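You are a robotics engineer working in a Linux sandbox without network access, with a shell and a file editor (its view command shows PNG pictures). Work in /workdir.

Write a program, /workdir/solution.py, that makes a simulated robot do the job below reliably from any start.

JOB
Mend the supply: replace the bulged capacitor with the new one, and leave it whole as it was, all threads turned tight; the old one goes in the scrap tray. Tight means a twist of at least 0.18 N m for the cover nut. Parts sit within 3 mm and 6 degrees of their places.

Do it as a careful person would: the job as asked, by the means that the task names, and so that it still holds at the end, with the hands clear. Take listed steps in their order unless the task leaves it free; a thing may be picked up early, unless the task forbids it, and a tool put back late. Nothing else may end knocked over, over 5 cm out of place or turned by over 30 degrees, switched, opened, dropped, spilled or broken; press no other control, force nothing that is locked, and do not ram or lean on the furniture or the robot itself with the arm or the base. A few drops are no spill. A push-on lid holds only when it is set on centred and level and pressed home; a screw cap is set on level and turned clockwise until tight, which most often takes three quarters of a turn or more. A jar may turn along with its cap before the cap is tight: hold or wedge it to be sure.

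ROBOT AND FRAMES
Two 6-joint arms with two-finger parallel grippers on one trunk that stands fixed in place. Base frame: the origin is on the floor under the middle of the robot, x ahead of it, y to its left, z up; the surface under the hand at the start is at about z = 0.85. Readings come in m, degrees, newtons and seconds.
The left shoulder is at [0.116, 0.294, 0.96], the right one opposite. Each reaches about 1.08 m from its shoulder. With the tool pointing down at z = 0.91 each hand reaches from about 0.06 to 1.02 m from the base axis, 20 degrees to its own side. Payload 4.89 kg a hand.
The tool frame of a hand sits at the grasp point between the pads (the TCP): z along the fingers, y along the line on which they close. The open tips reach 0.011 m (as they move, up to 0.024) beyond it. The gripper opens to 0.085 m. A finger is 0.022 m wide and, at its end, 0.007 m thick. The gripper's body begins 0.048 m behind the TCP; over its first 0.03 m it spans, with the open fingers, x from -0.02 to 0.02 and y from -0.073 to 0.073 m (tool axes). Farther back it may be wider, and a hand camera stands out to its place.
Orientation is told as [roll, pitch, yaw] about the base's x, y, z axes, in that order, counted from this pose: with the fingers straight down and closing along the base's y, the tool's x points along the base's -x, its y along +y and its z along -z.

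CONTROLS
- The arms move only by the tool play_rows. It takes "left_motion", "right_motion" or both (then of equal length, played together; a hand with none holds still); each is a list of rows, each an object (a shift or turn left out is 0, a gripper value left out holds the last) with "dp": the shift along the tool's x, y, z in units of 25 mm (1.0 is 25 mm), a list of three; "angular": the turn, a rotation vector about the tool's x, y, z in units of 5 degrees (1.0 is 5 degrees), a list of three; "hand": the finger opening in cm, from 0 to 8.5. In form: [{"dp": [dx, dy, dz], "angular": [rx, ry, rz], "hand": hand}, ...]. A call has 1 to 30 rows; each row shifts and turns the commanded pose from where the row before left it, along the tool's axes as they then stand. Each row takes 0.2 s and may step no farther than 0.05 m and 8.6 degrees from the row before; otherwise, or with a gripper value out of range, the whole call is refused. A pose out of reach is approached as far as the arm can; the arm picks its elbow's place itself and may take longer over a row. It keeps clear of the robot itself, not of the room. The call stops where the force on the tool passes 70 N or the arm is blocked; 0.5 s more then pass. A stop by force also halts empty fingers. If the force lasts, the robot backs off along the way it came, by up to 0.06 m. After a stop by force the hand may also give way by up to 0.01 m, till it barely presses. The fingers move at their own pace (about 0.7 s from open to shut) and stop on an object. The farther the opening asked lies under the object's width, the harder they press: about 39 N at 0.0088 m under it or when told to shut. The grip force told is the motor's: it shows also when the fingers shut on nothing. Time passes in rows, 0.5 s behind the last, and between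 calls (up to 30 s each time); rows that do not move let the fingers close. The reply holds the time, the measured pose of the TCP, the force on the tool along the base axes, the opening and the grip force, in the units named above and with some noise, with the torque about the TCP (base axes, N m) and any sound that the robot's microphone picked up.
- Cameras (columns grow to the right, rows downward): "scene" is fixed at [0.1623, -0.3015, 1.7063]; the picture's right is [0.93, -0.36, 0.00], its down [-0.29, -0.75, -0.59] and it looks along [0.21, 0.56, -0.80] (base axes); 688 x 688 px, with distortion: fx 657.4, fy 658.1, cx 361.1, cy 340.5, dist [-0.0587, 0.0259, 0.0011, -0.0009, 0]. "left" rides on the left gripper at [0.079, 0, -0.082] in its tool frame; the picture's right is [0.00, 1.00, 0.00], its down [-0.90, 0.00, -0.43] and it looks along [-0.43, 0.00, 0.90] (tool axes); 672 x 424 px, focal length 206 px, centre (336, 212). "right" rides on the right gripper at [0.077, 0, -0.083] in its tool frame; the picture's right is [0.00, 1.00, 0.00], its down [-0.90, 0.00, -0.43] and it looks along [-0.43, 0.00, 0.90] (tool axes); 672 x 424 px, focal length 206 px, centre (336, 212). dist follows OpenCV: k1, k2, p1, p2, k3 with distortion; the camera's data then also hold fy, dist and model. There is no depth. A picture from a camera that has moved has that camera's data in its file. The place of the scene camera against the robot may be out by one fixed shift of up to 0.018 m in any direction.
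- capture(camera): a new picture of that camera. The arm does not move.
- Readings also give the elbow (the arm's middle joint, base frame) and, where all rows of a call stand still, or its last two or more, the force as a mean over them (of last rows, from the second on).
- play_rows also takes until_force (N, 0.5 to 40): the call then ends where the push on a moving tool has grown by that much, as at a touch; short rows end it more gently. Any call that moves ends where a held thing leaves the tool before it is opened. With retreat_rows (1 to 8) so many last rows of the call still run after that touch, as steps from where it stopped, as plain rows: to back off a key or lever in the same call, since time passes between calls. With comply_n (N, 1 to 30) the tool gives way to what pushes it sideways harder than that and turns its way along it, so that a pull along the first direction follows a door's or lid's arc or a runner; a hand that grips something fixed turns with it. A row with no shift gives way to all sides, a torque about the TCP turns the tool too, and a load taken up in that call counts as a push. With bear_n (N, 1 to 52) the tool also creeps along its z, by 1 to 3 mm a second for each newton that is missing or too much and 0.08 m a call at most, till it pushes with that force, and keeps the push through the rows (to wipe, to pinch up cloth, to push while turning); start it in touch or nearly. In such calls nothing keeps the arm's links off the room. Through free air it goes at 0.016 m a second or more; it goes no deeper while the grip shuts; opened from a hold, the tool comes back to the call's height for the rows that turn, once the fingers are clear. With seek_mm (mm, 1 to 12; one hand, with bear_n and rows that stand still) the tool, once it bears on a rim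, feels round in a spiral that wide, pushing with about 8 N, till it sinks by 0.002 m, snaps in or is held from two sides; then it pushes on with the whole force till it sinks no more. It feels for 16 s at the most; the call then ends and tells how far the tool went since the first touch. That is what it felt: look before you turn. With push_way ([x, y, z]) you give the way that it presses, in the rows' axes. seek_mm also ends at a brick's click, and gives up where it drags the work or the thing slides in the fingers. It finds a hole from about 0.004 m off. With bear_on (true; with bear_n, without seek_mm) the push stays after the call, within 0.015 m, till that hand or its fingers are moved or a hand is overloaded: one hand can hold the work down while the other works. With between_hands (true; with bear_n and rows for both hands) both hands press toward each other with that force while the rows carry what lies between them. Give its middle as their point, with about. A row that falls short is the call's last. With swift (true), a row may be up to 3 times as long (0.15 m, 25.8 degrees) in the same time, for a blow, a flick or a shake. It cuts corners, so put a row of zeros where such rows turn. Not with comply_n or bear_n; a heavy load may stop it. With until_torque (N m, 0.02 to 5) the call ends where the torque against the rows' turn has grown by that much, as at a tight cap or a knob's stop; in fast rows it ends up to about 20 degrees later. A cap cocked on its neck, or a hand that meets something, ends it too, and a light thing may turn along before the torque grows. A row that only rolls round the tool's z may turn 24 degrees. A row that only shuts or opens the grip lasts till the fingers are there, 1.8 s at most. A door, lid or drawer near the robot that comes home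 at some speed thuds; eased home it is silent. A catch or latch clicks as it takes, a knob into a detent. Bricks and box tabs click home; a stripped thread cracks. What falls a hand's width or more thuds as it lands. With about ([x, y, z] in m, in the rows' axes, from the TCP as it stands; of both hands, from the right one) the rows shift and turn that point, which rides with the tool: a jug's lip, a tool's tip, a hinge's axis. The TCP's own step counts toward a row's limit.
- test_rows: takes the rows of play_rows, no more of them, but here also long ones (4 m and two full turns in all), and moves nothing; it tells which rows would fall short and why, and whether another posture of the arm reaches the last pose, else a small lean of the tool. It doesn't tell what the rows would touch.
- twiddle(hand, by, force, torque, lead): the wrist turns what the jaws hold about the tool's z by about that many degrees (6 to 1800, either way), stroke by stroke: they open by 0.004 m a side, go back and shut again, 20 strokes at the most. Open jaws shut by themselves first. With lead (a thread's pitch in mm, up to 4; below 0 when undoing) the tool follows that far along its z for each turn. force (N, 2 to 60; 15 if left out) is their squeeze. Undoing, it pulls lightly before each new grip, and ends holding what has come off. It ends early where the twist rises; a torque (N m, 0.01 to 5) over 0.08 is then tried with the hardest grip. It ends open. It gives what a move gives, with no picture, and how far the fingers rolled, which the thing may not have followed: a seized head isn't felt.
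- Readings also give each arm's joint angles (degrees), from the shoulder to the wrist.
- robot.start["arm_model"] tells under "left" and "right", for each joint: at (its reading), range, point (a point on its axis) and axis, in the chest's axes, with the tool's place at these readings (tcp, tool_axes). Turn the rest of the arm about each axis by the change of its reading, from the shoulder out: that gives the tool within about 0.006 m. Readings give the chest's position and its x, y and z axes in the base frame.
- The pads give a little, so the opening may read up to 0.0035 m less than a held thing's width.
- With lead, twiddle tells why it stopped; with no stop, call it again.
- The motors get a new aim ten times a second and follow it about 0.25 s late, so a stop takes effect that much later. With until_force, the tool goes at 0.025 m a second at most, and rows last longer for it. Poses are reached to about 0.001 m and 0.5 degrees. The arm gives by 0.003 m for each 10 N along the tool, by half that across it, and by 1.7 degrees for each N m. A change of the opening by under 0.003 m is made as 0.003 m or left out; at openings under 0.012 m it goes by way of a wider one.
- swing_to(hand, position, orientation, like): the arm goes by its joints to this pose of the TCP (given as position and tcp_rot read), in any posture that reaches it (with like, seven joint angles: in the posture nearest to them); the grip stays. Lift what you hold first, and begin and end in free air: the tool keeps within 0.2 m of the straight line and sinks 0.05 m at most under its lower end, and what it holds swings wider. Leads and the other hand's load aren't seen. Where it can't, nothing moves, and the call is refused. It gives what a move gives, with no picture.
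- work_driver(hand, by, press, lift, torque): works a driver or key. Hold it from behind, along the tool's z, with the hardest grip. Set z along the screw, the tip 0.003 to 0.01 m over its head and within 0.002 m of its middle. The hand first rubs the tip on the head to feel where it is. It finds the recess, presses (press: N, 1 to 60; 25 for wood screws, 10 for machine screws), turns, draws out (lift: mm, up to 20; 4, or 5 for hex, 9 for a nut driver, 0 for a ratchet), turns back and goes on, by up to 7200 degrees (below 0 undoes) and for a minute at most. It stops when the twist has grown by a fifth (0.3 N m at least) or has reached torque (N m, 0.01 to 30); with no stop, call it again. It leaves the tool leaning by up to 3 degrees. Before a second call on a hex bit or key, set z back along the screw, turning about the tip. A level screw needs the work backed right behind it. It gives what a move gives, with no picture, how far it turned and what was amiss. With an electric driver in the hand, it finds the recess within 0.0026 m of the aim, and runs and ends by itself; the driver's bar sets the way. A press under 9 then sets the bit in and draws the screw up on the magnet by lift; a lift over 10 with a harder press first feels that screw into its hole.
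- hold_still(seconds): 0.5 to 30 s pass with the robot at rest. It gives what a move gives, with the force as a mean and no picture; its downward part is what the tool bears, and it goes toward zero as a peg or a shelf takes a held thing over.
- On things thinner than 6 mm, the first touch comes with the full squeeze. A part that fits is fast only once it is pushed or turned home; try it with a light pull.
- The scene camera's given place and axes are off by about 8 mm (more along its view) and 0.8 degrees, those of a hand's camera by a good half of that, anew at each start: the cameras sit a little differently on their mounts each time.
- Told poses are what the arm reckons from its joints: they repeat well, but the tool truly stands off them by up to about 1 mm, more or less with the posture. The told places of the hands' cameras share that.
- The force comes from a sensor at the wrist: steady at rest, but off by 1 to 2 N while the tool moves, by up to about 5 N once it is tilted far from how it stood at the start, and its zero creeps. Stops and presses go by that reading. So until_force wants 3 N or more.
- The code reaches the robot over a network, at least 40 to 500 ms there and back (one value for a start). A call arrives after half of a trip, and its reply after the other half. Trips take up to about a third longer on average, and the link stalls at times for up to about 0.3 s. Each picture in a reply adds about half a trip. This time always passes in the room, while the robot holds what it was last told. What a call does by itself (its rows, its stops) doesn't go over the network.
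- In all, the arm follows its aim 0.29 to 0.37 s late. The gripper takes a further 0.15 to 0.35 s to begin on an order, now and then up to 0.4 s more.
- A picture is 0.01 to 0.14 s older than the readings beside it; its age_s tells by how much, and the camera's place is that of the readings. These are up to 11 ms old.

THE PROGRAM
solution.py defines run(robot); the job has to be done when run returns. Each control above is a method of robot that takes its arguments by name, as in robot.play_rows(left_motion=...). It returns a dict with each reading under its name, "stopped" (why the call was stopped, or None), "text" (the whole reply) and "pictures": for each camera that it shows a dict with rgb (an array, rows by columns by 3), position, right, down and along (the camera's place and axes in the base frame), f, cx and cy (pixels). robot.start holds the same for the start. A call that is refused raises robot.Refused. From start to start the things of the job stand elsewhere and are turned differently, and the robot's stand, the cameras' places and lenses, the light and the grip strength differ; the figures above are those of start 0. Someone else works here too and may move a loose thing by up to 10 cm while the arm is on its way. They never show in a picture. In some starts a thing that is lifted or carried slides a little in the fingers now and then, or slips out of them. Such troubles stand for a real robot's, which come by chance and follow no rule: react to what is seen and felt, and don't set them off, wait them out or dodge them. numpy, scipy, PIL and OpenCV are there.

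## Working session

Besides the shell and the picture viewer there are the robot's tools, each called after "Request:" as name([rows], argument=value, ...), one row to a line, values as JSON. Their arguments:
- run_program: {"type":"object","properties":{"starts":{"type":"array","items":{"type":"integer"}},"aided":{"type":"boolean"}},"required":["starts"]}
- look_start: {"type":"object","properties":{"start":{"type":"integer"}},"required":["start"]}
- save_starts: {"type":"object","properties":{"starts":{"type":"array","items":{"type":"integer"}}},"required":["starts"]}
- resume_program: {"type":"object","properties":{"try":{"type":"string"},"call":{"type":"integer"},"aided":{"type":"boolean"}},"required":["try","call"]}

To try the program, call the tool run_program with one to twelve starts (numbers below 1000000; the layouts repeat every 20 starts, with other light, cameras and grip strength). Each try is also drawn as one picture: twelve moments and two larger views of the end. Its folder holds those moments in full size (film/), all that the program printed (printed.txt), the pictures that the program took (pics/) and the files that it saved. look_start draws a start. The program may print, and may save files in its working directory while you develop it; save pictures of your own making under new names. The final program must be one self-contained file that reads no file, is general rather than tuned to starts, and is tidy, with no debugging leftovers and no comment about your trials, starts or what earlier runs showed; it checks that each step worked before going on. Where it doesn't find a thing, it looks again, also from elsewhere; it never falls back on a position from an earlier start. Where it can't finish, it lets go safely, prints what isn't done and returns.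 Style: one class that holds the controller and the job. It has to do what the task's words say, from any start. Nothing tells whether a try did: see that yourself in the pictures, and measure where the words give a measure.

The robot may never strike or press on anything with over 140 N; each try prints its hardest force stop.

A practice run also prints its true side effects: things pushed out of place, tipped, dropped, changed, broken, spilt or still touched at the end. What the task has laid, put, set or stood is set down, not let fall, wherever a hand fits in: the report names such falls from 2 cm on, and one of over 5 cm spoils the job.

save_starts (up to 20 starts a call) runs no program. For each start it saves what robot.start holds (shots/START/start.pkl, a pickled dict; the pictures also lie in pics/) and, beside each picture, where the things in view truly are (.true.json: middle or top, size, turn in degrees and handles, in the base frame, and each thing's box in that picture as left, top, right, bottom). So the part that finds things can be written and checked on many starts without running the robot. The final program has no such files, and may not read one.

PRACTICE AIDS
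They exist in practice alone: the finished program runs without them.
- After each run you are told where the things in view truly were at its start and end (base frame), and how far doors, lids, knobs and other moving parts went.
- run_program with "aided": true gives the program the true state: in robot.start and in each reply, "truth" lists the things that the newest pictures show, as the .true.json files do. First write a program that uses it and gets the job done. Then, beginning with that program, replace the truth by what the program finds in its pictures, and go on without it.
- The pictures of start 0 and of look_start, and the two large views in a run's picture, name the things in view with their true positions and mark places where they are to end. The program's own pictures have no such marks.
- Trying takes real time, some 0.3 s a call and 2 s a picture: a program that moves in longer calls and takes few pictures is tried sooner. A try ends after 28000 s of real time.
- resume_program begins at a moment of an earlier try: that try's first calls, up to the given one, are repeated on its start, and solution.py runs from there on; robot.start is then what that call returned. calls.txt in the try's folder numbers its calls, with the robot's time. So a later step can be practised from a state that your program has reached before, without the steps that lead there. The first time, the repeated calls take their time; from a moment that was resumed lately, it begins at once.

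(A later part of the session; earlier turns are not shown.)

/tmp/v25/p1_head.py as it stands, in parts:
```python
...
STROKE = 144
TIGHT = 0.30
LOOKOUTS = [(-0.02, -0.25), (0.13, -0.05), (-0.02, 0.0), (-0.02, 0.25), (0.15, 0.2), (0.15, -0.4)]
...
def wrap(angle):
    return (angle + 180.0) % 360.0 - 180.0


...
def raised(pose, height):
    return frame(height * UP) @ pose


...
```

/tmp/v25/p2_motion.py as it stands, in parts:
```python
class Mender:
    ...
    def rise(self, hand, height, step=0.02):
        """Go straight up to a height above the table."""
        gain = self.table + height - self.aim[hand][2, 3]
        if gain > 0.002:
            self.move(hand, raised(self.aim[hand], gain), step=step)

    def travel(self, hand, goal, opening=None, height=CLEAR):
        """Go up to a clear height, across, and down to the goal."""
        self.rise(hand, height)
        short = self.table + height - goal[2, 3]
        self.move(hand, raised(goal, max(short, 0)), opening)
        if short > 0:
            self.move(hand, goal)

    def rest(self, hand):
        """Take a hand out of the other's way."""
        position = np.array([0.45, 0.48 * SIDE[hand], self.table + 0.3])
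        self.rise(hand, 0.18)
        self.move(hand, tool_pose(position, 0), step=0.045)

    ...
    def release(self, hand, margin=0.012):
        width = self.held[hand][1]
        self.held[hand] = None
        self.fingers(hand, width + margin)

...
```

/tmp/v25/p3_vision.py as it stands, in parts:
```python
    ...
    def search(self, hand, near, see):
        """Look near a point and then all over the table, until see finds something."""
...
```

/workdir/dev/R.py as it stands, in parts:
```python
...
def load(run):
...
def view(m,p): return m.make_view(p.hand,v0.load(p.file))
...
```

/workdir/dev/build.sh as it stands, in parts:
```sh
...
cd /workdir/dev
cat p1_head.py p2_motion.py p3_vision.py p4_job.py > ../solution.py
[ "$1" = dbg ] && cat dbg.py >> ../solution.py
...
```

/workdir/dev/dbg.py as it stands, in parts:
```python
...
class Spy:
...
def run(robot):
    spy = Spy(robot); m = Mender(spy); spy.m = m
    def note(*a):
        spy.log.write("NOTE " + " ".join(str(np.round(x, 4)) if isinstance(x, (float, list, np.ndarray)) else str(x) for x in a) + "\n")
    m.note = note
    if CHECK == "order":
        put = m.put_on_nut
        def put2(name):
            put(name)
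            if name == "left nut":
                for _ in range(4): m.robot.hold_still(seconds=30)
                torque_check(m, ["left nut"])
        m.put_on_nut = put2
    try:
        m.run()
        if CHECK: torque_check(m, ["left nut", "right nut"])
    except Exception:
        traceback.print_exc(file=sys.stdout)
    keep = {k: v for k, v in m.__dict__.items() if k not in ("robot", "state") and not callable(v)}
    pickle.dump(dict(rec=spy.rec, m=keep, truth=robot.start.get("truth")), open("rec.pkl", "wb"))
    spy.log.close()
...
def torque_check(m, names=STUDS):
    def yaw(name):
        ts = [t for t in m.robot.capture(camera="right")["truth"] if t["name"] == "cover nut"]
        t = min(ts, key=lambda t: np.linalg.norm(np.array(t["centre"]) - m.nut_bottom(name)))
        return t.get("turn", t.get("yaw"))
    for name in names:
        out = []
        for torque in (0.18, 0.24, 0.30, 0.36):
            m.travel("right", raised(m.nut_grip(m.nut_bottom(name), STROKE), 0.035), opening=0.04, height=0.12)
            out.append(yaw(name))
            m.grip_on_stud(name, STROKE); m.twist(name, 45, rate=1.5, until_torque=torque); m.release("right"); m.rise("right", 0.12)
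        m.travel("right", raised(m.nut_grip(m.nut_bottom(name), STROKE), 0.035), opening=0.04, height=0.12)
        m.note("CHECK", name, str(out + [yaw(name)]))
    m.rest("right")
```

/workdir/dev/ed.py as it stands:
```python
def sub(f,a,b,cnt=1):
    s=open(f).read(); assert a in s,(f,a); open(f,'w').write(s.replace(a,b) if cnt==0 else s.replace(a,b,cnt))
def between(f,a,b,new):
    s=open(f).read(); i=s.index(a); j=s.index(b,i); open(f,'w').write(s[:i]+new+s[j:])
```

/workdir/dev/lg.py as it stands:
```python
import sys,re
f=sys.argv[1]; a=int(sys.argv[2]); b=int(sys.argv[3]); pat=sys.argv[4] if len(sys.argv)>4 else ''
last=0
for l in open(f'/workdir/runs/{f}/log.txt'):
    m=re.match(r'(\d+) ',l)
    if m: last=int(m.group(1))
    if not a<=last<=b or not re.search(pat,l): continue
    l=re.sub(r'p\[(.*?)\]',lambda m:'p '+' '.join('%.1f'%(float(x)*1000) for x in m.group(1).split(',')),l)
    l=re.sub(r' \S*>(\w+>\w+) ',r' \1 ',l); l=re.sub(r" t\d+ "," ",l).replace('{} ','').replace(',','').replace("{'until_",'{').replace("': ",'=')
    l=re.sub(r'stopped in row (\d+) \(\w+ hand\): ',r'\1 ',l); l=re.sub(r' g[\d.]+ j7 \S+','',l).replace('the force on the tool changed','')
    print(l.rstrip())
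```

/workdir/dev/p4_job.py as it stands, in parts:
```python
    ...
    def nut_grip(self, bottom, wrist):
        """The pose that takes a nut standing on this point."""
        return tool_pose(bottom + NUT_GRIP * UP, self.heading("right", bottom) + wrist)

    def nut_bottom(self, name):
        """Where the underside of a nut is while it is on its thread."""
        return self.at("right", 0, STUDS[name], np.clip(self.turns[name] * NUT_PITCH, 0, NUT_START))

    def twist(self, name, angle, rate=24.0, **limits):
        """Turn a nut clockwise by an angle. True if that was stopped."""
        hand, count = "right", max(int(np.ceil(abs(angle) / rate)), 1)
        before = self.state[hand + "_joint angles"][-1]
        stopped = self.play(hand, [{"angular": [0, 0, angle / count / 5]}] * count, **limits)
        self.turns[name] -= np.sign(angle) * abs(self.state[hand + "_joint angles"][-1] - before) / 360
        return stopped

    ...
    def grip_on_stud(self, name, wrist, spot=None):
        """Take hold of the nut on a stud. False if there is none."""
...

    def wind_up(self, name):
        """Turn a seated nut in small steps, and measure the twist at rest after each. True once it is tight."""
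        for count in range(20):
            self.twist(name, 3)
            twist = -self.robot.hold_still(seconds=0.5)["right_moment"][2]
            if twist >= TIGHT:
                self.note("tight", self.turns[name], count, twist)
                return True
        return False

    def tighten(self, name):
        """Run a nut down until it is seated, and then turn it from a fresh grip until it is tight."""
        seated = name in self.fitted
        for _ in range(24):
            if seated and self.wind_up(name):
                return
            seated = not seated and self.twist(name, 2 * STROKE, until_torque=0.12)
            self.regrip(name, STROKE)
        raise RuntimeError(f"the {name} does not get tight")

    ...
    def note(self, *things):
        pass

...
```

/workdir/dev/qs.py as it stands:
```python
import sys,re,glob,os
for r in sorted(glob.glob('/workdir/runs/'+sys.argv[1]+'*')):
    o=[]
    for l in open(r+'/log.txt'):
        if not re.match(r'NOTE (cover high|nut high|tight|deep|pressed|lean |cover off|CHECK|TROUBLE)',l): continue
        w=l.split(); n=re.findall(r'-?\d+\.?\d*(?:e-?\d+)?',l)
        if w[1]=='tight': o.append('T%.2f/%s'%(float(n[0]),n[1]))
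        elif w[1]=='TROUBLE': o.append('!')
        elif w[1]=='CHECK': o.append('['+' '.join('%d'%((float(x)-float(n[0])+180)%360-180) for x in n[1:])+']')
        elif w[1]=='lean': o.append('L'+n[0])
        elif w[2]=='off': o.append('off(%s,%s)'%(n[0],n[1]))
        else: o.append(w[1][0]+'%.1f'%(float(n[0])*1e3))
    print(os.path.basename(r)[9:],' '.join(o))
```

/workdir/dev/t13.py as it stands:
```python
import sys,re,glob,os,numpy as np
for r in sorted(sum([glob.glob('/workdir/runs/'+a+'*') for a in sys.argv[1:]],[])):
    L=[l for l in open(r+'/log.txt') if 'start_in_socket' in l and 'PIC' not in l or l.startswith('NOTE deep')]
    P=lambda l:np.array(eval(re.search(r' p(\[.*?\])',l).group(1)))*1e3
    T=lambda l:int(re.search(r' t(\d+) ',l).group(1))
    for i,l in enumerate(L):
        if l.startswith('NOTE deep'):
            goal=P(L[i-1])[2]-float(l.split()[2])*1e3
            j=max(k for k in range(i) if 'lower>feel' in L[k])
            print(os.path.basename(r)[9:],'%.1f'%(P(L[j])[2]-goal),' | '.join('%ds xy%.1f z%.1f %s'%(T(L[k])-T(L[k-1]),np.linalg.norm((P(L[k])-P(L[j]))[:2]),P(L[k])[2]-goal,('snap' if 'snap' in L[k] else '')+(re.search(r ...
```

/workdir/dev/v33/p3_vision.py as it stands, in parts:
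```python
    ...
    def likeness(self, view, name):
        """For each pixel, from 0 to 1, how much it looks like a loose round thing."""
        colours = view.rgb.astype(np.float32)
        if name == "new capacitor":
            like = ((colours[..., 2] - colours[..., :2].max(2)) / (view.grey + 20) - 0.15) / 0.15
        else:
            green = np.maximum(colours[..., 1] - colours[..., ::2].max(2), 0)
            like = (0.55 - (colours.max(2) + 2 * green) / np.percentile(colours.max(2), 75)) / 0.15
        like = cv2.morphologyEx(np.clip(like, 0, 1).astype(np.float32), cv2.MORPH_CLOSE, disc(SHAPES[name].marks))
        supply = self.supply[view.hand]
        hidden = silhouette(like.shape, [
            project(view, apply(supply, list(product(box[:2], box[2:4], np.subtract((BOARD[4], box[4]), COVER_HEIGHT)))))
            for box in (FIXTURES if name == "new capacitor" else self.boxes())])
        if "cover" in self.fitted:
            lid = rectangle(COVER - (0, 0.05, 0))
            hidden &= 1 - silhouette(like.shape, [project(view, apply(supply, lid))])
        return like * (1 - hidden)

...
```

```bash
cd /workdir/dev; cat > t14.py <<'E'
import pickle,sys,numpy as np,glob
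for run in sorted(glob.glob('/workdir/runs/034*')):
    d=pickle.load(open(run+'/rec.pkl','rb'))
    rec=d['rec']; i0=next(i for i,r in enumerate(rec) if 'wind_up' in r['where'])
    p=np.array(rec[i0]['o']['right_position'])
    A=[];M=[]
    for r in rec[i0-1:]:
        o=r['o']; t=[x for x in o.get('truth') or [] if x['name']=='cover nut' and np.linalg.norm((np.array(x['centre'])-p)[:2])<.01]
        if t and (r['where'].endswith('wind_up>twist') or not A): A.append(t[0].get('turn',t[0].get('yaw'))); M.append(o['right_moment'][2])
    A=-np.degrees(np.unwrap(np.radians(A))); A-=A[0]
    print(run[-2:],' '.join('%d'%a for a in A[:41:2]),'|',A[60].round(),A[100].round(),A[400].round(),A[-1].round(), set(str(r['o'].get('heard')) for r in rec[i0:]))
E
python3 t14.py
```

```text
64 0 5 10 15 19 20 21 22 22 23 24 24 25 26 26 27 28 28 28 28 30 | 34.0 44.0 87.0 114.0 {'None'}
65 0 6 11 16 19 20 21 24 29 31 33 33 35 36 36 37 38 40 40 40 42 | 48.0 61.0 120.0 173.0 {'None'}
66 0 5 10 13 13 17 20 23 24 24 25 14 17 20 21 21 22 24 25 25 26 | 26.0 26.0 72.0 134.0 {'None'}
67 0 5 10 12 13 18 21 25 27 27 27 28 28 28 29 30 30 31 32 33 33 | 40.0 49.0 92.0 104.0 {'None'}
68 0 1 5 10 13 14 14 14 15 16 16 17 18 18 19 20 21 22 22 22 24 | 29.0 39.0 80.0 121.0 {'None'}
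69 0 5 10 12 12 16 20 23 23 24 25 24 24 25 27 28 28 28 30 30 30 | 37.0 46.0 92.0 136.0 {'None'}
```

```bash
cd /workdir/dev; python3 lg.py 034_start65 133 141; python3 - <<'E'
import pickle,numpy as np
d=pickle.load(open('/workdir/runs/034_start65/rec.pkl','rb'))
last={}
for r in d['rec'][130:420]:
    for t in r['o'].get('truth') or []:
        if t['name'] in('bulged capacitor','new capacitor'):
            c=np.array(t['centre'])
            if t['name'] not in last or np.linalg.norm(c-last[t['name']])>.012 and r['name']=='capture' : print(r['n'],r['where'][8:60],t['name'][:3],c,t.get('size')); last[t['name']]=c
E
grep -n "NOTE" ../runs/034_start65/log.txt | sed -n 20,50p | cut -c1-120
```

```text
133 PIC left attempt>scrap_old>see_bulged>look_down_on>look
NOTE brown 0.1823633 -0.004
134 l travel>move p 465.8 -41.6 986.0 r[0.2 -0.3 -90.2] F[0.9 0.3 0.8] M[-0.05 0.11 0.01] w0.0421
135 l travel>move p 466.2 -41.7 951.1 r[0.1 -0.3 -90.0] F[0.8 -0.4 1.4] M[0.04 0.11 0.03] w0.0421
136 l reach>feel {force=4.0} p 466.2 -42.0 912.8 r[0.0 0.4 -90.0] F[0.8 0.0 1.3] M[-0.02 0.1 0.02] w0.0421
137 l shut_on>fingers p 466.1 -42.1 913.0 r[-0.1 0.4 -90.0] F[0.2 -0.6 1.4] M[0.04 0.13 0.02] w0.025
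138 l scrap_old>move p 466.4 -42.6 942.8 r[-0.1 0.4 -90.0] F[0.4 0.2 -0.1] M[-0.04 0.05 -0.01] w0.025  pop
139 l rise>move p 465.9 -42.3 986.0 r[0.0 0.4 -90.0] F[0.8 -0.1 0.5] M[0.01 0.09 0.0] w0.0 STOP 3 the held thing left the tool;
NOTE TROUBLE the old capacitor slipped out of the left hand
140 l rise>move p 466.0 -42.0 1031.0 r[0.0 0.3 -90.0] F[0.0 0.0 0.7] M[-0.02 -0.03 0.0] w0.0  thud
141 l rest>move p 449.9 479.8 1151.2 r[-0.1 0.1 0.0] F[0.3 0.1 0.5] M[-0.01 0.01 -0.02] w0.0
131 scrap_old>find_tray>search>look_down_on>look new [ 0.567 -0.188  0.862] [0.025, 0.025, 0.047]
131 scrap_old>find_tray>search>look_down_on>look bul [ 0.466 -0.04   0.89 ] [0.025, 0.025, 0.047]
143 scrap_old>find_tray>search>look_down_on>look bul [0.367 0.134 0.013] [0.025, 0.025, 0.047]
240 scrap_old>find_tray>search>look_down_on>look new [0.577 0.161 0.962] [0.025, 0.025, 0.047]
248 scrap_old>find_tray>search>look_down_on>look new [0.497 0.156 0.867] [0.025, 0.025, 0.047]
279 plug_in_new>hand_over>look new [ 0.467 -0.267  0.929] [0.025, 0.025, 0.047]
290 plug_in_new>start_in_socket>has_slid>look new [ 0.466 -0.04   0.909] [0.025, 0.025, 0.047]
308 put_on_cover>lay_cover_flat>locate_cover>search>look new [ 0.466 -0.04   0.89 ] [0.025, 0.025, 0.047]
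242:NOTE rests old capacitor 0.142 0.0 90 [ 521.8646 -147.4271  862.6568] 15.0
251:NOTE rests old capacitor 0.3662 0.0 90 [ 565.8938 -183.4668  862.6568] 105.0
252:NOTE loose old capacitor (-75.0, array([ 0., -0.,  0.])) 0.0316 0
263:NOTE tray 0
272:NOTE tray 1054
273:NOTE DONE scrap the old capacitor
276:NOTE bar [ 68.566   74.8147 228.2426  71.4616]
277:NOTE DONE read the socket's polarity
290:NOTE rests new capacitor 0.3556 0.0 90 [497.1481 159.5492 862.6568] 75.0
293:NOTE box 0.04175733 0.021536266 80.5377 [497.9049 158.5897 865.3568]
298:NOTE blue [-0.3863 -0.0621]
299:NOTE across -0.01 0.0105
300:NOTE gaps [0.0145 0.0295] [0.4981 0.1585 0.8634] -99.4623
301:NOTE lean 0 [0. 0. 0. 0. 0. 0. 0. 0. 0.]
313:NOTE in right [ -2.98  -0.04   0.44  -0.61   0.33 101.34]
321:NOTE held [-0.46 -0.3  -0.33  0.06  0.56 11.18]
326:NOTE slid 0.8387 [ 0.3253  0.0528 -0.0006]
332:NOTE deep -0.0105
341:NOTE pressed 0.0
345:NOTE DONE plug in the new capacitor
356:NOTE cover at 4 [ 465.52 -414.34  874.64    0.      0.59    0.05]
370:NOTE cover high -0.0 [0. 0. 0.] [  0.55  -0.66   0.81  -0.11   0.41 -89.87]
373:NOTE cover off [-0.74 -0.3  -0.19 -0.03  0.01  0.07]
375:NOTE DONE put on the cover
388:NOTE rests left nut 0.7412 0.0 0 [ 572.5884 -528.5453  858.8568] 0.0
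394:NOTE nut offset [-0.6271 -0.381 ]
401:NOTE nut high 0.0004 [0. 0. 0.]
798:NOTE TROUBLE the left nut does not get tight
1359:NOTE TROUBLE the left nut does not get tight
1925:NOTE TROUBLE the left nut does not get tight
2485:NOTE TROUBLE the left nut does not get tight
```

```bash
cd /workdir/dev; cat t9.py; python3 - <<'E'
from ed import *
between('p4_job.py','    def wind_up(self, name):','    def tighten(self, name):','''    def wind_up(self, name):
        """Turn a seated nut on in small steps. True once the twist, as a mean over some steps, shows it tight."""
        twists = []
        for _ in range(20):
            self.twist(name, 4)
            twists.append(self.state["right_moment"][2])
            if sum(twists[-5:]) / 5 >= TIGHT:
                self.note("tight", self.turns[name], len(twists), twists)
                return True
        return False

''')
sub('p1_head.py','TIGHT = 0.30','TIGHT = 0.27')
sub('p3_vision.py','''        if name == "new capacitor":
            like = ((colours[..., 2] - colours[..., :2].max(2)) / (view.grey + 20) - 0.15) / 0.15
        else:
            green = np.maximum(colours[..., 1] - colours[..., ::2].max(2), 0)
            like = (0.55 - (colours.max(2) + 2 * green) / np.percentile(colours.max(2), 75)) / 0.15
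''','''        like = ((colours[..., 2] - colours[..., :2].max(2)) / (view.grey + 20) - 0.15) / 0.15
        if name != "new capacitor":
            green = np.maximum(colours[..., 1] - colours[..., ::2].max(2), 0)
            dark = (0.55 - (colours.max(2) + 2 * green) / np.percentile(colours.max(2), 75)) / 0.15
            like = np.minimum(dark, 1 - cv2.blur(like, (3, 3)))
''')
s=open('dbg.py').read()
i=s.index('    if CHECK == "order":'); j=s.index('    try:\n        m.run()')
s=s[:i]+s[j:]
i=s.index('    for name in names:\n        out = []')
s=s[:i]+'''    for name in names:
        m.travel("right", raised(m.nut_grip(m.nut_bottom(name), STROKE), 0.035), opening=0.04, height=0.12)
        y0 = yaw(name); out = []
        if not m.grip_on_stud(name, STROKE): continue
        for _ in range(5):
            m.twist(name, 3); out.append("%d:%d" % (m.state["right_moment"][2] * 100, wrap(y0 - yaw(name))))
        m.release("right"); m.rise("right", 0.12)
        m.note("CHECK", name, " ".join(out))
    m.rest("right")
'''
open('dbg.py','w').write(s)
sub('qs.py',"o.append('['+' '.join('%d'%((float(x)-float(n[0])+180)%360-180) for x in n[1:])+']')","o.append('['+' '.join(w[4:])+']')")
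E
./build.sh dbg
```

```text
from R import *
import builtins
def cases():
    for run in sorted(os.path.basename(r) for r in glob.glob('../runs/02[6-9]*')+glob.glob('../runs/03*')):
        if len(sys.argv)>1 and not re.search(sys.argv[1],run): continue
        m,P=load(run); notes=[]; n=0
        for l in open(f'../runs/{run}/log.txt'):
            if l[0].isdigit(): n=int(l.split()[0])
            if l.startswith('NOTE rests'): notes.append((n,' '.join(l.split()[2:4]),np.array(re.search(r'\[(.*)\]',l).group(1).split(),float)/1000))
        for n,name,pos in notes:
            i=[k for k,p in enumerate(P) if p.n==n][0]
            tn={'right nut':'cover nut','left nut':'cover nut','old capacitor':'bulged capacitor'}.get(name,name)
            ts=[t for p in P[i-3:i+1] for t in p.truth or [] if t['name']==tn and np.linalg.norm(np.array(t['centre'])-pos)<.03]
            m.fitted={'cover'} if any(t['name']=='capacitor cover' and t['centre'][2]>.9 for t in P[i].truth or []) else set()
            yield run,m,name,[view(m,p) for p in P[i-3:i+1]],pos,ts[-1] if ts else None
if __name__=='__main__':
  for run,m,name,views,pos,t in cases():
    got=[]
    def mx(o,**k):
        if k and isinstance(o,list) and hasattr(o[0],'tilt'): got.extend(o)
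        return builtins.max(o,**k)
    import R; R.max=lambda *a,**k: mx(a[0],**k) if len(a)==1 else builtins.max(*a,**k)
    first=SimpleNamespace(**vars(views[-1])); t0=time.time()
    th=m.resting_pose(first,project(first,pos),views,name)
    best={}
    for o in got: best[o.tilt]=builtins.max(best.get(o.tilt,0),round(o.score,2))
    print(run[:3],run[9:],name[:5],'T',t and t['tilt'],'->',th.tilt,th.level,best,t and ((th.pose[:3,3]-t['centre'])*1000).round(1),round(time.time()-t0,1))
1460 ../solution.py
```

```bash
cd /workdir/dev; (python3 t9.py '02[789]|03[01]|034_start65' 2>&1 | grep -v "new c" > /tmp/t9.txt); grep "old c" /tmp/t9.txt | cut -c1-120; grep -v "old c" /tmp/t9.txt | python3 -c "
import sys,re
T=[];F=[]
for l in sys.stdin:
    m=re.search(r'\{(.*)\}',l)
    if not m: print(l[:200]); continue
    s=max(eval('{'+m.group(1)+'}').values()); (F if ' T None' in l else T).append(s)
print(sorted(T)[:12],len(T),sorted(F)[-8:])"
```

```text
Still running in the background as job /tmp/bash_jobs.1000/43adb9ccfa79 (pid 8130).
```

Request:
run_program(starts=[70,72], aided=true)

```text
start 70: the program ran to its end; ended at 977 s after 437 calls; force stops 1, the hardest at 70 N; side effects: none; picture: runs/035_start70/film.png
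truly, at the start (base frame, m): capacitor cover middle [0.366, 0.01, 0.908], turned -90.0 degrees; smoothing capacitor middle [0.366, 0.056, 0.89], turned -90.0 degrees; new capacitor middle [0.287, -0.168, 0.862], turned -135.0 degrees; smoothing capacitor middle [0.366, -0.036, 0.89], turned -90.0 degrees; cover nut middle [0.366, 0.092, 0.928], turned -90.0 degrees; cover nut middle [0.366, -0.072, 0.928], turned -90.0 degrees; bulged capacitor middle [0.366, 0.01, 0.89], turned -90.0 degrees; scrap tray top [0.358, 0.195, 0.854], turned -89.0 degrees; tester cover middle [0.564, -0.128, 0.92], turned to -0.0 degrees (shut 0.0, open 100.0); tester start key middle [0.558, -0.215, 0.902], slid to -0.0 (shut 0.0, open 0.002); tester dial middle [0.618, -0.225, 0.909], turned to 0.0 degrees (shut 0.0, open 120.0); tester switch middle [0.555, -0.263, 0.908], slid to 0.0 (shut 0.0, open 0.014); capacitor tester middle [0.61, -0.19, 0.9], turned -90.0 degrees; print key middle [0.581, 0.285, 0.907], slid to -0.0 (shut 0.0, open 0.002); printer switch middle [0.583, 0.217, 0.913], slid to 0.0 (shut 0.0, open 0.014); small foam holder middle [0.464, -0.187, 0.86], turned -88.0 degrees
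truly, at the end (base frame, m): capacitor cover middle [0.367, 0.01, 0.908], turned -90.0 degrees; smoothing capacitor middle [0.366, 0.056, 0.89], turned -90.0 degrees; new capacitor middle [0.366, 0.009, 0.89], turned -90.0 degrees; smoothing capacitor middle [0.366, -0.036, 0.89], turned -90.0 degrees; cover nut middle [0.366, 0.092, 0.928], turned -63.0 degrees; cover nut middle [0.366, -0.072, 0.928], turned 110.0 degrees; bulged capacitor middle [0.358, 0.21, 0.867], turned -178.0 degrees; scrap tray top [0.358, 0.196, 0.854], turned -89.0 degrees; reject tray middle [0.57, 0.425, 0.861], turned -90.0 degrees; print key middle [0.581, 0.285, 0.907], slid to -0.0 (shut 0.0, open 0.002); tester switch middle [0.555, -0.263, 0.908], slid to 0.0 (shut 0.0, open 0.014); printer switch middle [0.583, 0.217, 0.913], slid to 0.0 (shut 0.0, open 0.014); tester start key middle [0.558, -0.215, 0.902], slid to -0.0 (shut 0.0, open 0.002); tester dial middle [0.618, -0.225, 0.909], turned to 0.0 degrees (shut 0.0, open 120.0); printer lid middle [0.653, 0.25, 0.908], turned to -0.0 degrees (shut 0.0, open 100.0); label printer middle [0.611, 0.25, 0.877], turned -90.0 degrees
truly, parts that move: tester cover turns from 0 (shut) to 100 (open) degrees: -0 at the start, -0 to -0 on the way, -0 at the end; tester start key slides from 0 (shut) to 2 (open) mm: -0 at the start, -0 to -0 on the way, -0 at the end; tester dial turns from 0 (shut) to 120 (open) degrees: 0 at the start, 0 to 0 on the way, 0 at the end; tester switch slides from 0 (shut) to 14 (open) mm: 0 at the start, 0 to 0 on the way, 0 at the end; print key slides from 0 (shut) to 2 (open) mm: -0 at the start, -0 to -0 on the way, -0 at the end; printer switch slides from 0 (shut) to 14 (open) mm: 0 at the start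, 0 to 0 on the way, 0 at the end; parts scale tare button slides from 0 (shut) to 2 (open) mm: -0 at the start, -0 to -0 on the way, -0 at the end; printer lid turns from 0 (shut) to 100 (open) degrees: -0 at the start, -0 to -0 on the way, -0 at the end
Done.

start 72: the program ran to its end; ended at 952 s after 483 calls; force stops 0; side effects: none; picture: runs/035_start72/film.png
truly, at the start (base frame, m): capacitor cover middle [0.416, -0.04, 0.908], turned -90.0 degrees; smoothing capacitor middle [0.416, 0.006, 0.89], turned -90.0 degrees; new capacitor middle [0.515, -0.045, 0.862], turned 94.0 degrees; smoothing capacitor middle [0.416, -0.086, 0.89], turned -90.0 degrees; cover nut middle [0.416, 0.042, 0.928], turned -90.0 degrees; cover nut middle [0.416, -0.122, 0.928], turned -90.0 degrees; bulged capacitor middle [0.416, -0.04, 0.89], turned -90.0 degrees; scrap tray top [0.434, 0.211, 0.854], turned -99.0 degrees; tester cover middle [0.614, -0.178, 0.92], turned to -0.0 degrees (shut 0.0, open 100.0); tester start key middle [0.608, -0.265, 0.902], slid to -0.0 (shut 0.0, open 0.002); parts scale tare button middle [0.589, -0.055, 0.869], slid to -0.0 (shut 0.0, open 0.002); tester switch middle [0.605, -0.313, 0.908], slid to 0.0 (shut 0.0, open 0.014); tester dial middle [0.668, -0.275, 0.909], turned to 0.0 degrees (shut 0.0, open 120.0); print key middle [0.631, 0.235, 0.907], slid to -0.0 (shut 0.0, open 0.002); printer switch middle [0.633, 0.167, 0.913], slid to 0.0 (shut 0.0, open 0.014); capacitor tester middle [0.66, -0.24, 0.9], turned -90.0 degrees
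truly, at the end (base frame, m): capacitor cover middle [0.417, -0.039, 0.908], turned -90.0 degrees; smoothing capacitor middle [0.416, 0.006, 0.89], turned -90.0 degrees; new capacitor middle [0.416, -0.04, 0.89], turned -90.0 degrees; smoothing capacitor middle [0.416, -0.086, 0.89], turned -90.0 degrees; cover nut middle [0.416, 0.042, 0.928], turned 18.0 degrees; cover nut middle [0.416, -0.122, 0.928], turned 116.0 degrees; bulged capacitor middle [0.435, 0.22, 0.867], turned 171.0 degrees; scrap tray top [0.434, 0.212, 0.854], turned -99.0 degrees; tester switch middle [0.605, -0.313, 0.908], slid to 0.0 (shut 0.0, open 0.014); tester start key middle [0.608, -0.265, 0.902], slid to -0.0 (shut 0.0, open 0.002); small foam holder middle [0.372, -0.255, 0.86], turned -66.0 degrees; tester dial middle [0.668, -0.275, 0.909], turned to 0.0 degrees (shut 0.0, open 120.0); print key middle [0.631, 0.235, 0.907], slid to -0.0 (shut 0.0, open 0.002); scrap tray middle [0.434, 0.212, 0.863], turned -99.0 degrees; tester cover middle [0.614, -0.178, 0.92], turned to -0.0 degrees (shut 0.0, open 100.0); capacitor tester middle [0.66, -0.24, 0.9], turned -90.0 degrees
truly, parts that move: tester cover turns from 0 (shut) to 100 (open) degrees: -0 at the start, -0 to -0 on the way, -0 at the end; tester start key slides from 0 (shut) to 2 (open) mm: -0 at the start, -0 to -0 on the way, -0 at the end; parts scale tare button slides from 0 (shut) to 2 (open) mm: -0 at the start, -0 to -0 on the way, -0 at the end; tester switch slides from 0 (shut) to 14 (open) mm: 0 at the start, 0 to 0 on the way, 0 at the end; tester dial turns from 0 (shut) to 120 (open) degrees: 0 at the start, 0 to 0 on the way, 0 at the end; print key slides from 0 (shut) to 2 (open) mm: -0 at the start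, -0 to -0 on the way, -0 at the end; printer switch slides from 0 (shut) to 14 (open) mm: 0 at the start, 0 to 0 on the way, 0 at the end; printer lid turns from 0 (shut) to 100 (open) degrees: -0 at the start, -0 to -0 on the way, -0 at the end
Trouble: something is in the way of the new capacitor
Done.
```

```bash
cat /tmp/bash_jobs.1000/43adb9ccfa79/stdout; cd /workdir/dev; python3 qs.py 035; python3 t13.py 035; grep -h "NOTE tight" ../runs/035*/log.txt; grep -n "STOP" ../runs/035_start70/log.txt | grep -v "until_" | cut -c1-330
```

```text
027 3 old c T 90 -> 90 0.0 {0: 0.19, 70: 0.32, 90: 0.42} [-2.1 -3.7 -1.6] 2.3
027 6 old c T None -> 90 0.0 {0: 0.14, 70: 0.14, 90: 0.22} None 2.4
027 6 old c T None -> 90 0.0 {0: 0.03, 70: 0.07, 90: 0.07} None 2.3
027 6 old c T None -> 70 0.0 {70: 0.17, 90: 0.14, 0: 0.12} None 2.6
027 6 old c T None -> 90 0.0 {0: 0.12, 70: 0.15, 90: 0.14} None 2.5
027 6 old c T None -> 90 0.0 {0: 0.12, 70: 0.16, 90: 0.16} None 2.4
027 6 old c T None -> 90 0.023 {70: 0.14, 90: 0.16, 0: 0.12} None 2.3
027 6 old c T None -> 90 0.0 {0: 0.15, 70: 0.16, 90: 0.19} None 2.3
027 6 old c T None -> 90 0.0 {0: 0.07, 70: 0.16, 90: 0.14} None 2.2
027 6 old c T None -> 90 0.0 {0: 0.13, 70: 0.13, 90: 0.24} None 2.3
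029 13 old c T None -> 90 0.0 {0: 0.14, 70: 0.17, 90: 0.19} None 2.2
029 13 old c T None -> 90 0.0 {0: 0.12, 70: 0.18, 90: 0.19} None 2.4
029 13 old c T None -> 90 0.0 {0: 0.15, 70: 0.16, 90: 0.16} None 2.3
029 13 old c T None -> 90 0.07 {0: 0.16, 70: 0.18, 90: 0.18} None 2.3
029 13 old c T None -> 90 0.0 {0: 0.16, 70: 0.18, 90: 0.16} None 2.3
029 13 old c T 109 -> 70 0.0 {70: 0.34, 90: 0.24, 0: 0.13} [-0.   3.6 -1.3] 2.3
030 52 old c T 27 -> 90 0.011 {0: 0.15, 70: 0.18, 90: 0.19} [  4.8  -2.1 -20.3] 2.0
030 52 old c T 27 -> 90 0.011 {0: 0.14, 70: 0.21, 90: 0.21} [  3.8  -4.7 -20.3] 2.0
030 52 old c T None -> 90 0.0 {0: 0.11, 70: 0.19, 90: 0.23} None 2.0
030 52 old c T 27 -> 90 0.011 {0: 0.15, 70: 0.19, 90: 0.21} [ -3.7  -0.9 -20.3] 2.0
030 52 old c T None -> 90 0.0 {0: 0.12, 70: 0.21, 90: 0.22} None 1.9
030 52 old c T None -> 90 0.0 {0: 0.11, 70: 0.19, 90: 0.21} None 2.0
030 52 old c T None -> 90 0.0 {0: 0.11, 70: 0.18, 90: 0.22} None 2.0
030 52 old c T None -> 90 0.0 {70: 0.12, 90: 0.18, 0: 0.08} None 2.0
030 52 old c T None -> 90 0.0 {70: 0.15, 90: 0.18, 0: 0.13} None 2.0
030 52 old c T None -> 90 0.0 {0: 0.13, 70: 0.2, 90: 0.25} None 2.0
030 52 old c T None -> 70 0.023 {0: 0.09, 70: 0.15, 90: 0.14} None 2.0
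030 52 old c T 27 -> 90 0.011 {0: 0.16, 70: 0.19, 90: 0.19} [  4.7   2.9 -20.3] 2.0
030 52 old c T 27 -> 70 0.011 {0: 0.16, 70: 0.21, 90: 0.2} [  3.5  -2.8 -14.5] 2.0
030 52 old c T None -> 90 0.0 {0: 0.12, 70: 0.18, 90: 0.2} None 1.9
030 52 old c T 27 -> 90 0.011 {0: 0.15, 70: 0.19, 90: 0.2} [ -3.7  -1.2 -20.3] 1.9
030 52 old c T None -> 90 0.0 {0: 0.12, 70: 0.19, 90: 0.21} None 1.9
030 52 old c T None -> 90 0.0 {0: 0.12, 70: 0.19, 90: 0.23} None 1.9
030 52 old c T None -> 70 0.011 {0: 0.11, 70: 0.13, 90: 0.13} None 1.9
030 52 old c T None -> 90 0.0 {0: 0.13, 70: 0.16, 90: 0.19} None 1.9
030 52 old c T None -> 90 0.0 {70: 0.15, 90: 0.18, 0: 0.14} None 1.9
030 52 old c T None -> 90 0.0 {70: 0.2, 90: 0.21, 0: 0.14} None 1.9
030 52 old c T None -> 70 0.023 {0: 0.1, 70: 0.17, 90: 0.15} None 1.9
030 52 old c T 27 -> 90 0.011 {0: 0.16, 70: 0.18, 90: 0.2} [  5.   -2.3 -20.3] 2.0
030 52 old c T 27 -> 70 0.011 {0: 0.14, 70: 0.21, 90: 0.2} [  3.4  -2.9 -14.5] 2.0
030 52 old c T None -> 90 0.0 {0: 0.12, 70: 0.18, 90: 0.2} None 2.0
030 52 old c T 27 -> 90 0.011 {0: 0.15, 70: 0.19, 90: 0.21} [ -2.7  -1.  -20.3] 2.0
030 52 old c T None -> 70 0.023 {70: 0.16, 90: 0.16, 0: 0.08} None 1.9
030 52 old c T None -> 90 0.0 {0: 0.12, 70: 0.19, 90: 0.22} None 1.9
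030 52 old c T None -> 90 0.0 {90: 0.19, 0: 0.1, 70: 0.14} None 1.9
030 52 old c T None -> 90 0.0 {0: 0.1, 70: 0.18, 90: 0.21} None 1.9
030 52 old c T None -> 90 0.0 {70: 0.13, 90: 0.17, 0: 0.14} None 1.9
030 52 old c T None -> 90 0.0 {70: 0.2, 90: 0.22, 0: 0.13} None 1.9
030 52 old c T None -> 90 0.023 {0: 0.12, 70: 0.13, 90: 0.15} None 1.9
030 52 old c T 27 -> 90 0.011 {0: 0.19, 70: 0.19, 90: 0.19} [  4.    2.7 -20.3] 2.0
030 52 old c T 27 -> 70 0.011 {0: 0.14, 70: 0.2, 90: 0.19} [  2.7  -2.2 -14.5] 2.0
030 52 old c T None -> 90 0.0 {0: 0.11, 70: 0.18, 90: 0.2} None 2.1
030 52 old c T 27 -> 90 0.011 {0: 0.15, 70: 0.19, 90: 0.21} [ -2.7  -1.  -20.3] 2.1
030 52 old c T None -> 90 0.0 {0: 0.12, 70: 0.18, 90: 0.19} None 2.2
030 52 old c T None -> 90 0.0 {0: 0.12, 70: 0.19, 90: 0.23} None 2.1
030 52 old c T None -> 90 0.0 {0: 0.11, 70: 0.16, 90: 0.18} None 2.1
030 52 old c T None -> 90 0.0 {0: 0.12, 70: 0.18, 90: 0.22} None 2.1
030 52 old c T None -> 90 0.0 {70: 0.14, 90: 0.17, 0: 0.13} None 2.1
030 52 old c T None -> 70 0.011 {0: 0.11, 70: 0.14, 90: 0.12} None 2.2
030 52 old c T None -> 90 0.0 {70: 0.19, 90: 0.22, 0: 0.14} None 2.2
030 52 old c T 27 -> 90 0.011 {0: 0.16, 70: 0.18, 90: 0.19} [  4.8  -2.1 -20.3] 2.1
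030 52 old c T 27 -> 70 0.011 {0: 0.14, 70: 0.21, 90: 0.2} [  2.8  -3.  -14.5] 2.1
030 52 old c T None -> 90 0.0 {0: 0.11, 70: 0.18, 90: 0.2} None 2.1
030 52 old c T 27 -> 90 0.011 {0: 0.14, 70: 0.19, 90: 0.21} [ -3.7  -0.9 -20.3] 2.1
030 52 old c T None -> 90 0.011 {70: 0.15, 90: 0.17, 0: 0.08} None 2.1
030 52 old c T None -> 90 0.0 {0: 0.12, 70: 0.2, 90: 0.21} None 2.1
030 52 old c T None -> 90 0.0 {90: 0.17, 0: 0.11, 70: 0.14} None 2.2
030 52 old c T None -> 90 0.0 {0: 0.11, 70: 0.17, 90: 0.21} None 2.1
030 52 old c T None -> 90 0.0 {70: 0.15, 90: 0.17, 0: 0.14} None 2.1
030 52 old c T None -> 70 0.0 {70: 0.19, 90: 0.16, 0: 0.13} None 2.0
030 52 old c T None -> 70 0.023 {0: 0.08, 70: 0.15, 90: 0.14} None 2.0
030 52 old c T 27 -> 90 0.011 {0: 0.15, 70: 0.18, 90: 0.2} [  5.    2.7 -20.3] 2.0
030 52 old c T 27 -> 70 0.011 {0: 0.16, 70: 0.23, 90: 0.2} [  2.5  -2.9 -14.5] 2.0
030 52 old c T None -> 90 0.0 {0: 0.11, 70: 0.17, 90: 0.2} None 2.0
030 52 old c T 27 -> 90 0.011 {0: 0.15, 70: 0.19, 90: 0.21} [ -3.7  -0.9 -20.3] 2.1
030 52 old c T None -> 90 0.011 {70: 0.16, 90: 0.18, 0: 0.08} None 2.1
030 52 old c T None -> 90 0.0 {0: 0.12, 70: 0.19, 90: 0.23} None 2.1
030 52 old c T None -> 90 0.0 {70: 0.12, 90: 0.19, 0: 0.08} None 2.5
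030 52 old c T None -> 90 0.0 {0: 0.12, 70: 0.18, 90: 0.2} None 2.2
030 52 old c T None -> 90 0.0 {70: 0.14, 90: 0.16, 0: 0.13} None 2.2
030 52 old c T None -> 90 0.0 {70: 0.2, 90: 0.2, 0: 0.14} None 2.2
030 52 old c T None -> 70 0.023 {0: 0.13, 70: 0.16, 90: 0.13} None 2.2
030 52 old c T 27 -> 90 0.011 {0: 0.15, 70: 0.2, 90: 0.21} [  3.5  -3.5 -20.3] 2.2
030 52 old c T 27 -> 70 0.011 {0: 0.14, 70: 0.2, 90: 0.19} [  4.3  -0.2 -14.5] 2.1
030 52 old c T None -> 90 0.0 {0: 0.11, 70: 0.18, 90: 0.2} None 2.1
030 52 old c T 27 -> 90 0.011 {0: 0.15, 70: 0.2, 90: 0.21} [ -2.7  -1.3 -20.3] 2.1
030 52 old c T None -> 70 0.023 {0: 0.13, 70: 0.16, 90: 0.15} None 2.1
030 52 old c T None -> 70 0.023 {70: 0.16, 90: 0.15, 0: 0.09} None 2.0
030 52 old c T None -> 90 0.0 {0: 0.11, 70: 0.18, 90: 0.21} None 2.2
030 52 old c T None -> 90 0.023 {0: 0.12, 70: 0.14, 90: 0.15} None 2.0
030 52 old c T None -> 90 0.0 {0: 0.09, 70: 0.16, 90: 0.19} None 2.0
030 52 old c T None -> 90 0.0 {70: 0.15, 90: 0.18, 0: 0.13} None 2.1
030 52 old c T None -> 90 0.0 {70: 0.2, 90: 0.22, 0: 0.14} None 2.1
030 52 old c T None -> 90 0.0 {70: 0.11, 90: 0.19, 0: 0.08} None 2.0
034 65 old c T None -> 90 0.011 {0: 0.17, 70: 0.19, 90: 0.24} None 2.3
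034 65 old c T None -> 70 0.023 {0: 0.11, 70: 0.16, 90: 0.14} None 2.3
034 65 old c T None -> 90 0.0 {0: 0.09, 70: 0.15, 90: 0.17} None 2.3
034 65 old c T None -> 90 0.0 {0: 0.12, 70: 0.17, 90: 0.2} None 2.2
034 65 old c T None -> 90 0.011 {0: 0.18, 70: 0.2, 90: 0.26} None 2.1
034 65 old c T None -> 90 0.0 {0: 0.1, 70: 0.12, 90: 0.13} None 2.0
034 65 old c T None -> 90 0.0 {70: 0.13, 90: 0.14, 0: 0.1} None 2.1
034 65 old c T None -> 90 0.0 {0: 0.1, 70: 0.11, 90: 0.14} None 2.1
[0.36, 0.43, 0.45, 0.54, 0.59, 0.61, 0.65, 0.65, 0.66, 0.67, 0.69, 0.69] 44 [0.26, 0.27, 0.27, 0.27, 0.28, 0.28, 0.29, 0.72]
70 L0 d-2.2 p0.6 c0.1 off(0.54,-0.16) n3.8 T0.40/5 n5.2 n5.7 n0.1 T0.30/10 T0.35/5 T0.24/5 [34:1 28:1 4:2 22:2 21:2] [24:0 22:0 25:0 32:0 34:1]
72 L-20 ! L-5 d-7.1 p-0.0 c-0.1 off(0.64,0.55) n3.7 T-0.41/6 n3.2 T0.30/11 T-0.47/5 T0.25/5 [42:2 32:2 31:3 17:3 12:3] [28:1 32:1 24:1 25:1 26:2]
70 1.2 2s xy0.2 z0.4  | 8s xy2.8 z-0.6 it sank and  | 3s xy2.7 z-2.1 
72 -1.1 2s xy0.2 z-3.0  | 3s xy0.2 z-7.1 snap
NOTE tight 0.4002 5 [0.23 0.19 0.3  0.36 0.39]
NOTE tight 0.2977 10 [0.08 0.18 0.22 0.19 0.26 0.24 0.27 0.17 0.4  0.33]
NOTE tight 0.3472 5 [0.22 0.26 0.31 0.29 0.33]
NOTE tight 0.243 5 [0.19 0.23 0.3  0.37 0.26]
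NOTE tight -0.4139 6 [0.17 0.18 0.27 0.3  0.27 0.35]
NOTE tight 0.3005 11 [0.16 0.2  0.27 0.27 0.25 0.16 0.2  0.27 0.33 0.35 0.34]
NOTE tight -0.4664 5 [0.23 0.24 0.3  0.28 0.39]
NOTE tight 0.2475 5 [0.27 0.23 0.31 0.35 0.37]
214:194 t477 l attempt>plug_in_new>start_in_socket {'bear_n': 12, 'seek_mm': 4} p[0.3672, 0.0074, 0.9264] r[2.0, 1.2, -12.4] F[-0.8, 0.9, 0.5] M[-0.03, 0.01, 0.04] w0.0244 g39.9 j7 26.4 STOP stopped in row 3 (left hand): it sank and bears again, or is 
225:204 t498 l attempt>plug_in_new>press_home {'bear_n': 33, 'comply_n': 3} p[0.3648, 0.0098, 0.9375] r[0.2, 0.3, 0.1] F[-1.3, 0.6, 1.3] M[-0.08, -0.12, -0.01] w0.0 g0.0 j7 38.3 STOP stopped in row 5 (left hand): the force on the tool passed i snap
```

```bash
cd /workdir/dev; python3 lg.py 035_start70 183 208 | cut -c1-200; python3 - <<'E'
import pickle,numpy as np
d=pickle.load(open('/workdir/runs/035_start70/rec.pkl','rb'))
for r in d['rec'][186:207]:
    for t in r['o'].get('truth') or []:
        if t['name'] in('new capacitor',): print(r['n'],t['centre'],t.get('turn',t.get('yaw')),t.get('tilt'),end=' | ')
print(d['rec'][203]['o']['text'][:400])
E
```

```text
183 r release>fingers p 366.1 -229.8 931.3 r[-0.3 -45.0 90.4] F[1.4 -0.3 0.8] M[-0.04 0.2 0.15] w0.0448
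184 r hand_over>move p 365.4 -279.6 980.3 r[-0.4 -45.0 90.3] F[0.9 0.0 0.8] M[-0.06 0.14 0.08] w0.0448
185 r rise>move p 365.4 -279.3 1030.7 r[-0.3 -45.0 90.3] F[0.9 -0.1 0.7] M[-0.03 0.14 0.09] w0.0451
186 r rest>move p 450.6 -480.7 1150.4 r[0.0 0.0 -0.2] F[-0.4 0.3 -0.2] M[-0.04 -0.05 0.02] w0.0448
187 PIC left attempt>plug_in_new>start_in_socket>held_new>look
NOTE held [-0.    0.04 -0.17  0.35  0.66 11.71]
188 l rise>move p 365.3 -189.7 1001.1 r[-44.9 -0.1 0.1] F[-0.8 -0.6 -1.0] M[0.0 -0.08 -0.08] w0.0249
189 l travel>move p 365.9 9.7 1000.3 r[0.3 0.8 -11.9] F[-0.7 -0.1 0.3] M[0.0 -0.1 -0.01] w0.0249
190 l travel>move p 366.1 10.8 938.5 r[0.3 0.8 -11.9] F[0.0 0.5 1.0] M[-0.09 -0.02 0.0] w0.0249
191 PIC left attempt>plug_in_new>start_in_socket>has_slid>look
NOTE slid 0.8387 [ 0.086   0.1411 -0.0003]
192 l lower>feel {force=4.0} p 366.6 10.1 928.2 r[0.3 0.8 -11.8] F[0.4 0.3 0.1] M[-0.08 -0.05 0.02] w0.0244 STOP 14
193 l plug_in_new>start_in_socket {'bear_n=12 'comply_n=2} p 366.5 9.9 927.4 r[0.3 0.5 -11.7] F[-0.5 0.3 10.3] M[-0.12 0.04 0.03] w0.0244
194 l plug_in_new>start_in_socket {'bear_n=12 'seek_mm=4} p 367.2 7.4 926.4 r[2.0 1.2 -12.4] F[-0.8 0.9 0.5] M[-0.03 0.01 0.04] w0.0244 STOP 3 it sank and bears again or is
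195 l plug_in_new>start_in_socket {'bear_n=24 'comply_n=2} p 367.4 7.5 924.9 r[2.0 0.7 -12.4] F[0.6 1.2 23.3] M[-0.04 -0.03 0.04] w0.0244
196 l ease>press p 367.6 7.7 924.8 r[1.8 0.9 -12.3] F[3.5 -1.9 6.9] M[-0.18 -0.18 0.03] w0.0244
NOTE deep -0.0022
197 l start_in_socket>feel {force=3} p 367.5 7.8 924.8 r[1.7 0.9 -12.3] F[1.3 -2.2 0.2] M[-0.16 -0.12 0.03] w0.0244 STOP 8
198 l release>fingers p 366.8 8.7 924.6 r[2.1 1.2 -12.3] F[-0.3 0.1 0.2] M[-0.03 -0.05 -0.01] w0.0333
199 l rise>move p 366.9 8.4 985.4 r[2.1 1.1 -12.3] F[0.1 0.5 0.2] M[-0.09 0.0 -0.03] w0.0333
200 l travel>move p 364.9 9.6 985.3 r[0.2 0.5 -0.3] F[-0.1 0.2 0.3] M[-0.03 -0.05 -0.02] w0.0
201 l travel>move p 365.8 10.2 966.7 r[0.5 0.0 -0.4] F[0.0 0.2 0.5] M[-0.05 -0.01 0.0] w0.0
202 l lower>feel {force=4.0} p 365.9 10.2 950.8 r[0.0 -0.2 0.1] F[0.1 0.3 0.9] M[-0.07 0.01 0.0] w0.0
203 l lower>feel {force=4.0} p 365.5 10.3 940.6 r[0.0 -0.2 0.1] F[0.2 0.6 0.8] M[-0.08 -0.02 -0.01] w0.0 STOP 14
204 l plug_in_new>press_home {'bear_n=33 'comply_n=3} p 364.8 9.8 937.5 r[0.2 0.3 0.1] F[-1.3 0.6 1.3] M[-0.08 -0.12 -0.01] w0.0 STOP 5 the force on the tool passed i snap
NOTE pressed 0.0006
205 l ease>press p 365.0 9.7 937.6 r[0.1 0.1 0.1] F[-0.6 0.4 0.4] M[-0.07 -0.1 -0.01] w0.0
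206 l rise>move p 364.5 10.0 1030.6 r[0.1 0.1 0.1] F[-0.5 -0.2 0.3] M[0.02 -0.08 -0.02] w0.0
207 l rest>move p 450.0 480.1 1150.3 r[0.1 0.1 0.1] F[-0.5 -0.1 0.8] M[0.0 -0.09 -0.03] w0.0
NOTE DONE plug in the new capacitor
208 r travel>move p 432.2 -311.0 1047.5 r[-0.2 0.0 -0.1] F[-0.3 -0.3 1.2] M[0.04 -0.03 0.02] w0.0848
187 [0.366, -0.212, 0.924] -74.0 46 | 188 [0.366, -0.211, 0.98] -74.0 46 | 189 [0.366, 0.009, 0.97] -91.0 1 | 190 [0.366, 0.011, 0.909] -91.0 1 | 191 [0.366, 0.011, 0.909] -91.0 1 | 192 [0.367, 0.01, 0.896] -91.0 0 | 193 [0.367, 0.01, 0.895] -90.0 0 | 194 [0.367, 0.009, 0.895] -91.0 4 | 195 [0.367, 0.009, 0.893] -91.0 4 | 196 [0.367, 0.009, 0.893] -91.0 4 | 197 [0.367, 0.009, 0.893] -90.0 3 | 198 [0.367, 0.009, 0.893] -90.0 3 | 199 [0.367, 0.009, 0.893] -90.0 3 | 200 [0.367, 0.009, 0.893] -90.0 3 | 201 [0.367, 0.009, 0.893] -90.0 3 | 202 [0.367, 0.009, 0.893] -90.0 3 | 203 [0.367, 0.009, 0.893] -90.0 3 | 204 [0.366, 0.009, 0.89] -90.0 2 | 205 [0.366, 0.009, 0.89] -90.0 2 | 206 [0.366, 0.009, 0.89] -90.0 2 | 207 [0.366, 0.009, 0.89] -90.0 2 | time_s: 497.7
left_position: [0.3648, 0.0098, 0.9375]
left_tcp_rot: [0.2, 0.3, 0.1]
left_force: [-1.3, 0.6, 1.3]
left_mean force: [-3.68, 2.04, 17.04]
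left_moment: [-0.08, -0.12, -0.01]
left_grip_width: 0.0
left_gripper_force: 0.0
left_joint angles: [38.2, 7.8, 0.0, 113.0, 120.5, 90.0, 38.3]
left_elbow: [0.101, 0.3789, 1.3811]
right_position: [0.4503, -0.4806, 1.1505]
right_tcp_rot: [0.0, 0.0, -0.
```

```bash
cd /workdir/dev; cat > t15.py <<'E'
import pickle,sys,numpy as np,glob,os,re
for run in sorted(sum([glob.glob('/workdir/runs/'+a+'*') for a in sys.argv[1:]],[])):
    try: rec=pickle.load(open(run+'/rec.pkl','rb'))['rec']
    except Exception: continue
    out=[]
    for i,r in enumerate(rec):
        if r['where'].endswith('start_in_socket>lower>feel') and not rec[i+1]['where'].endswith('lower>feel'):
            f=lambda k:[t for t in rec[k]['o'].get('truth') or [] if t['name']=='new capacitor']
            if f(i):
                t=f(i)[0]; b=[x for x in rec[i]['o']['truth'] if x['name']=='smoothing capacitor']; c=np.mean([x['centre'] for x in b],0)
                out.append('%d(%d,%d,%d)s%d'%(round((t['centre'][2]-.89)*1e3),*np.round((np.array(t['centre'])-c)[:2]*1e3),t['turn']+90 if 'turn' in t else t['yaw']+90,round((rec[i]['o']['left_position'][2]-t['centre'][2])*1e3)))
    ends=[t for r in rec[-60:] for t in r['o'].get('truth') or [] if t['name']=='new capacitor']
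    print(run.split('start')[1]+':'+' '.join(out)+('t%d'%ends[-1]['tilt'] if ends else ''),end='  ')
E
python3 t15.py 026 029 030 031 032 033 034 035
```

```text
25:5(0,0,0)s31t0  30:5(1,0,0)s31t0  32:5(1,0,0)s32t0  33:5(1,0,-1)s31t0  10:t90  13:t90  14:6(0,0,0)s30t0  7:6(0,0,0)s30t0  9:t90  44:6(0,0,0)s31t0  45:7(1,0,0)s34t0  46:5(0,0,0)s31t0  47:5(0,0,0)s31t0  48:6(1,0,0)s31t0  49:6(0,0,0)s31t0  52:t90  55:5(0,0,0)s31t0  50:6(1,0,0)s30t0  52:6(0,0,0)s30t0  53:5(0,0,0)s30t0  54:t90  56:5(0,0,0)s32t0  57:6(0,0,0)s31t0  58:6(0,0,0)s31t0  59:7(0,0,0)s32t0  60:6(0,0,0)s31t0  61:6(1,0,0)s31t0  62:6(0,0,0)s31t0  63:6(0,0,0)s31t0  71:6(0,0,0)s30t0  64:5(0,0,0)s30t0  65:6(0,0,0)s31t0  66:6(1,0,0)s30t0  67:6(1,0,-1)s29t0  68:6(0,0,0)s32t0  69:8(1,0,3)s32t0  70:6(1,0,-1)s32t2  72:6(0,0,1)s30t0  
```

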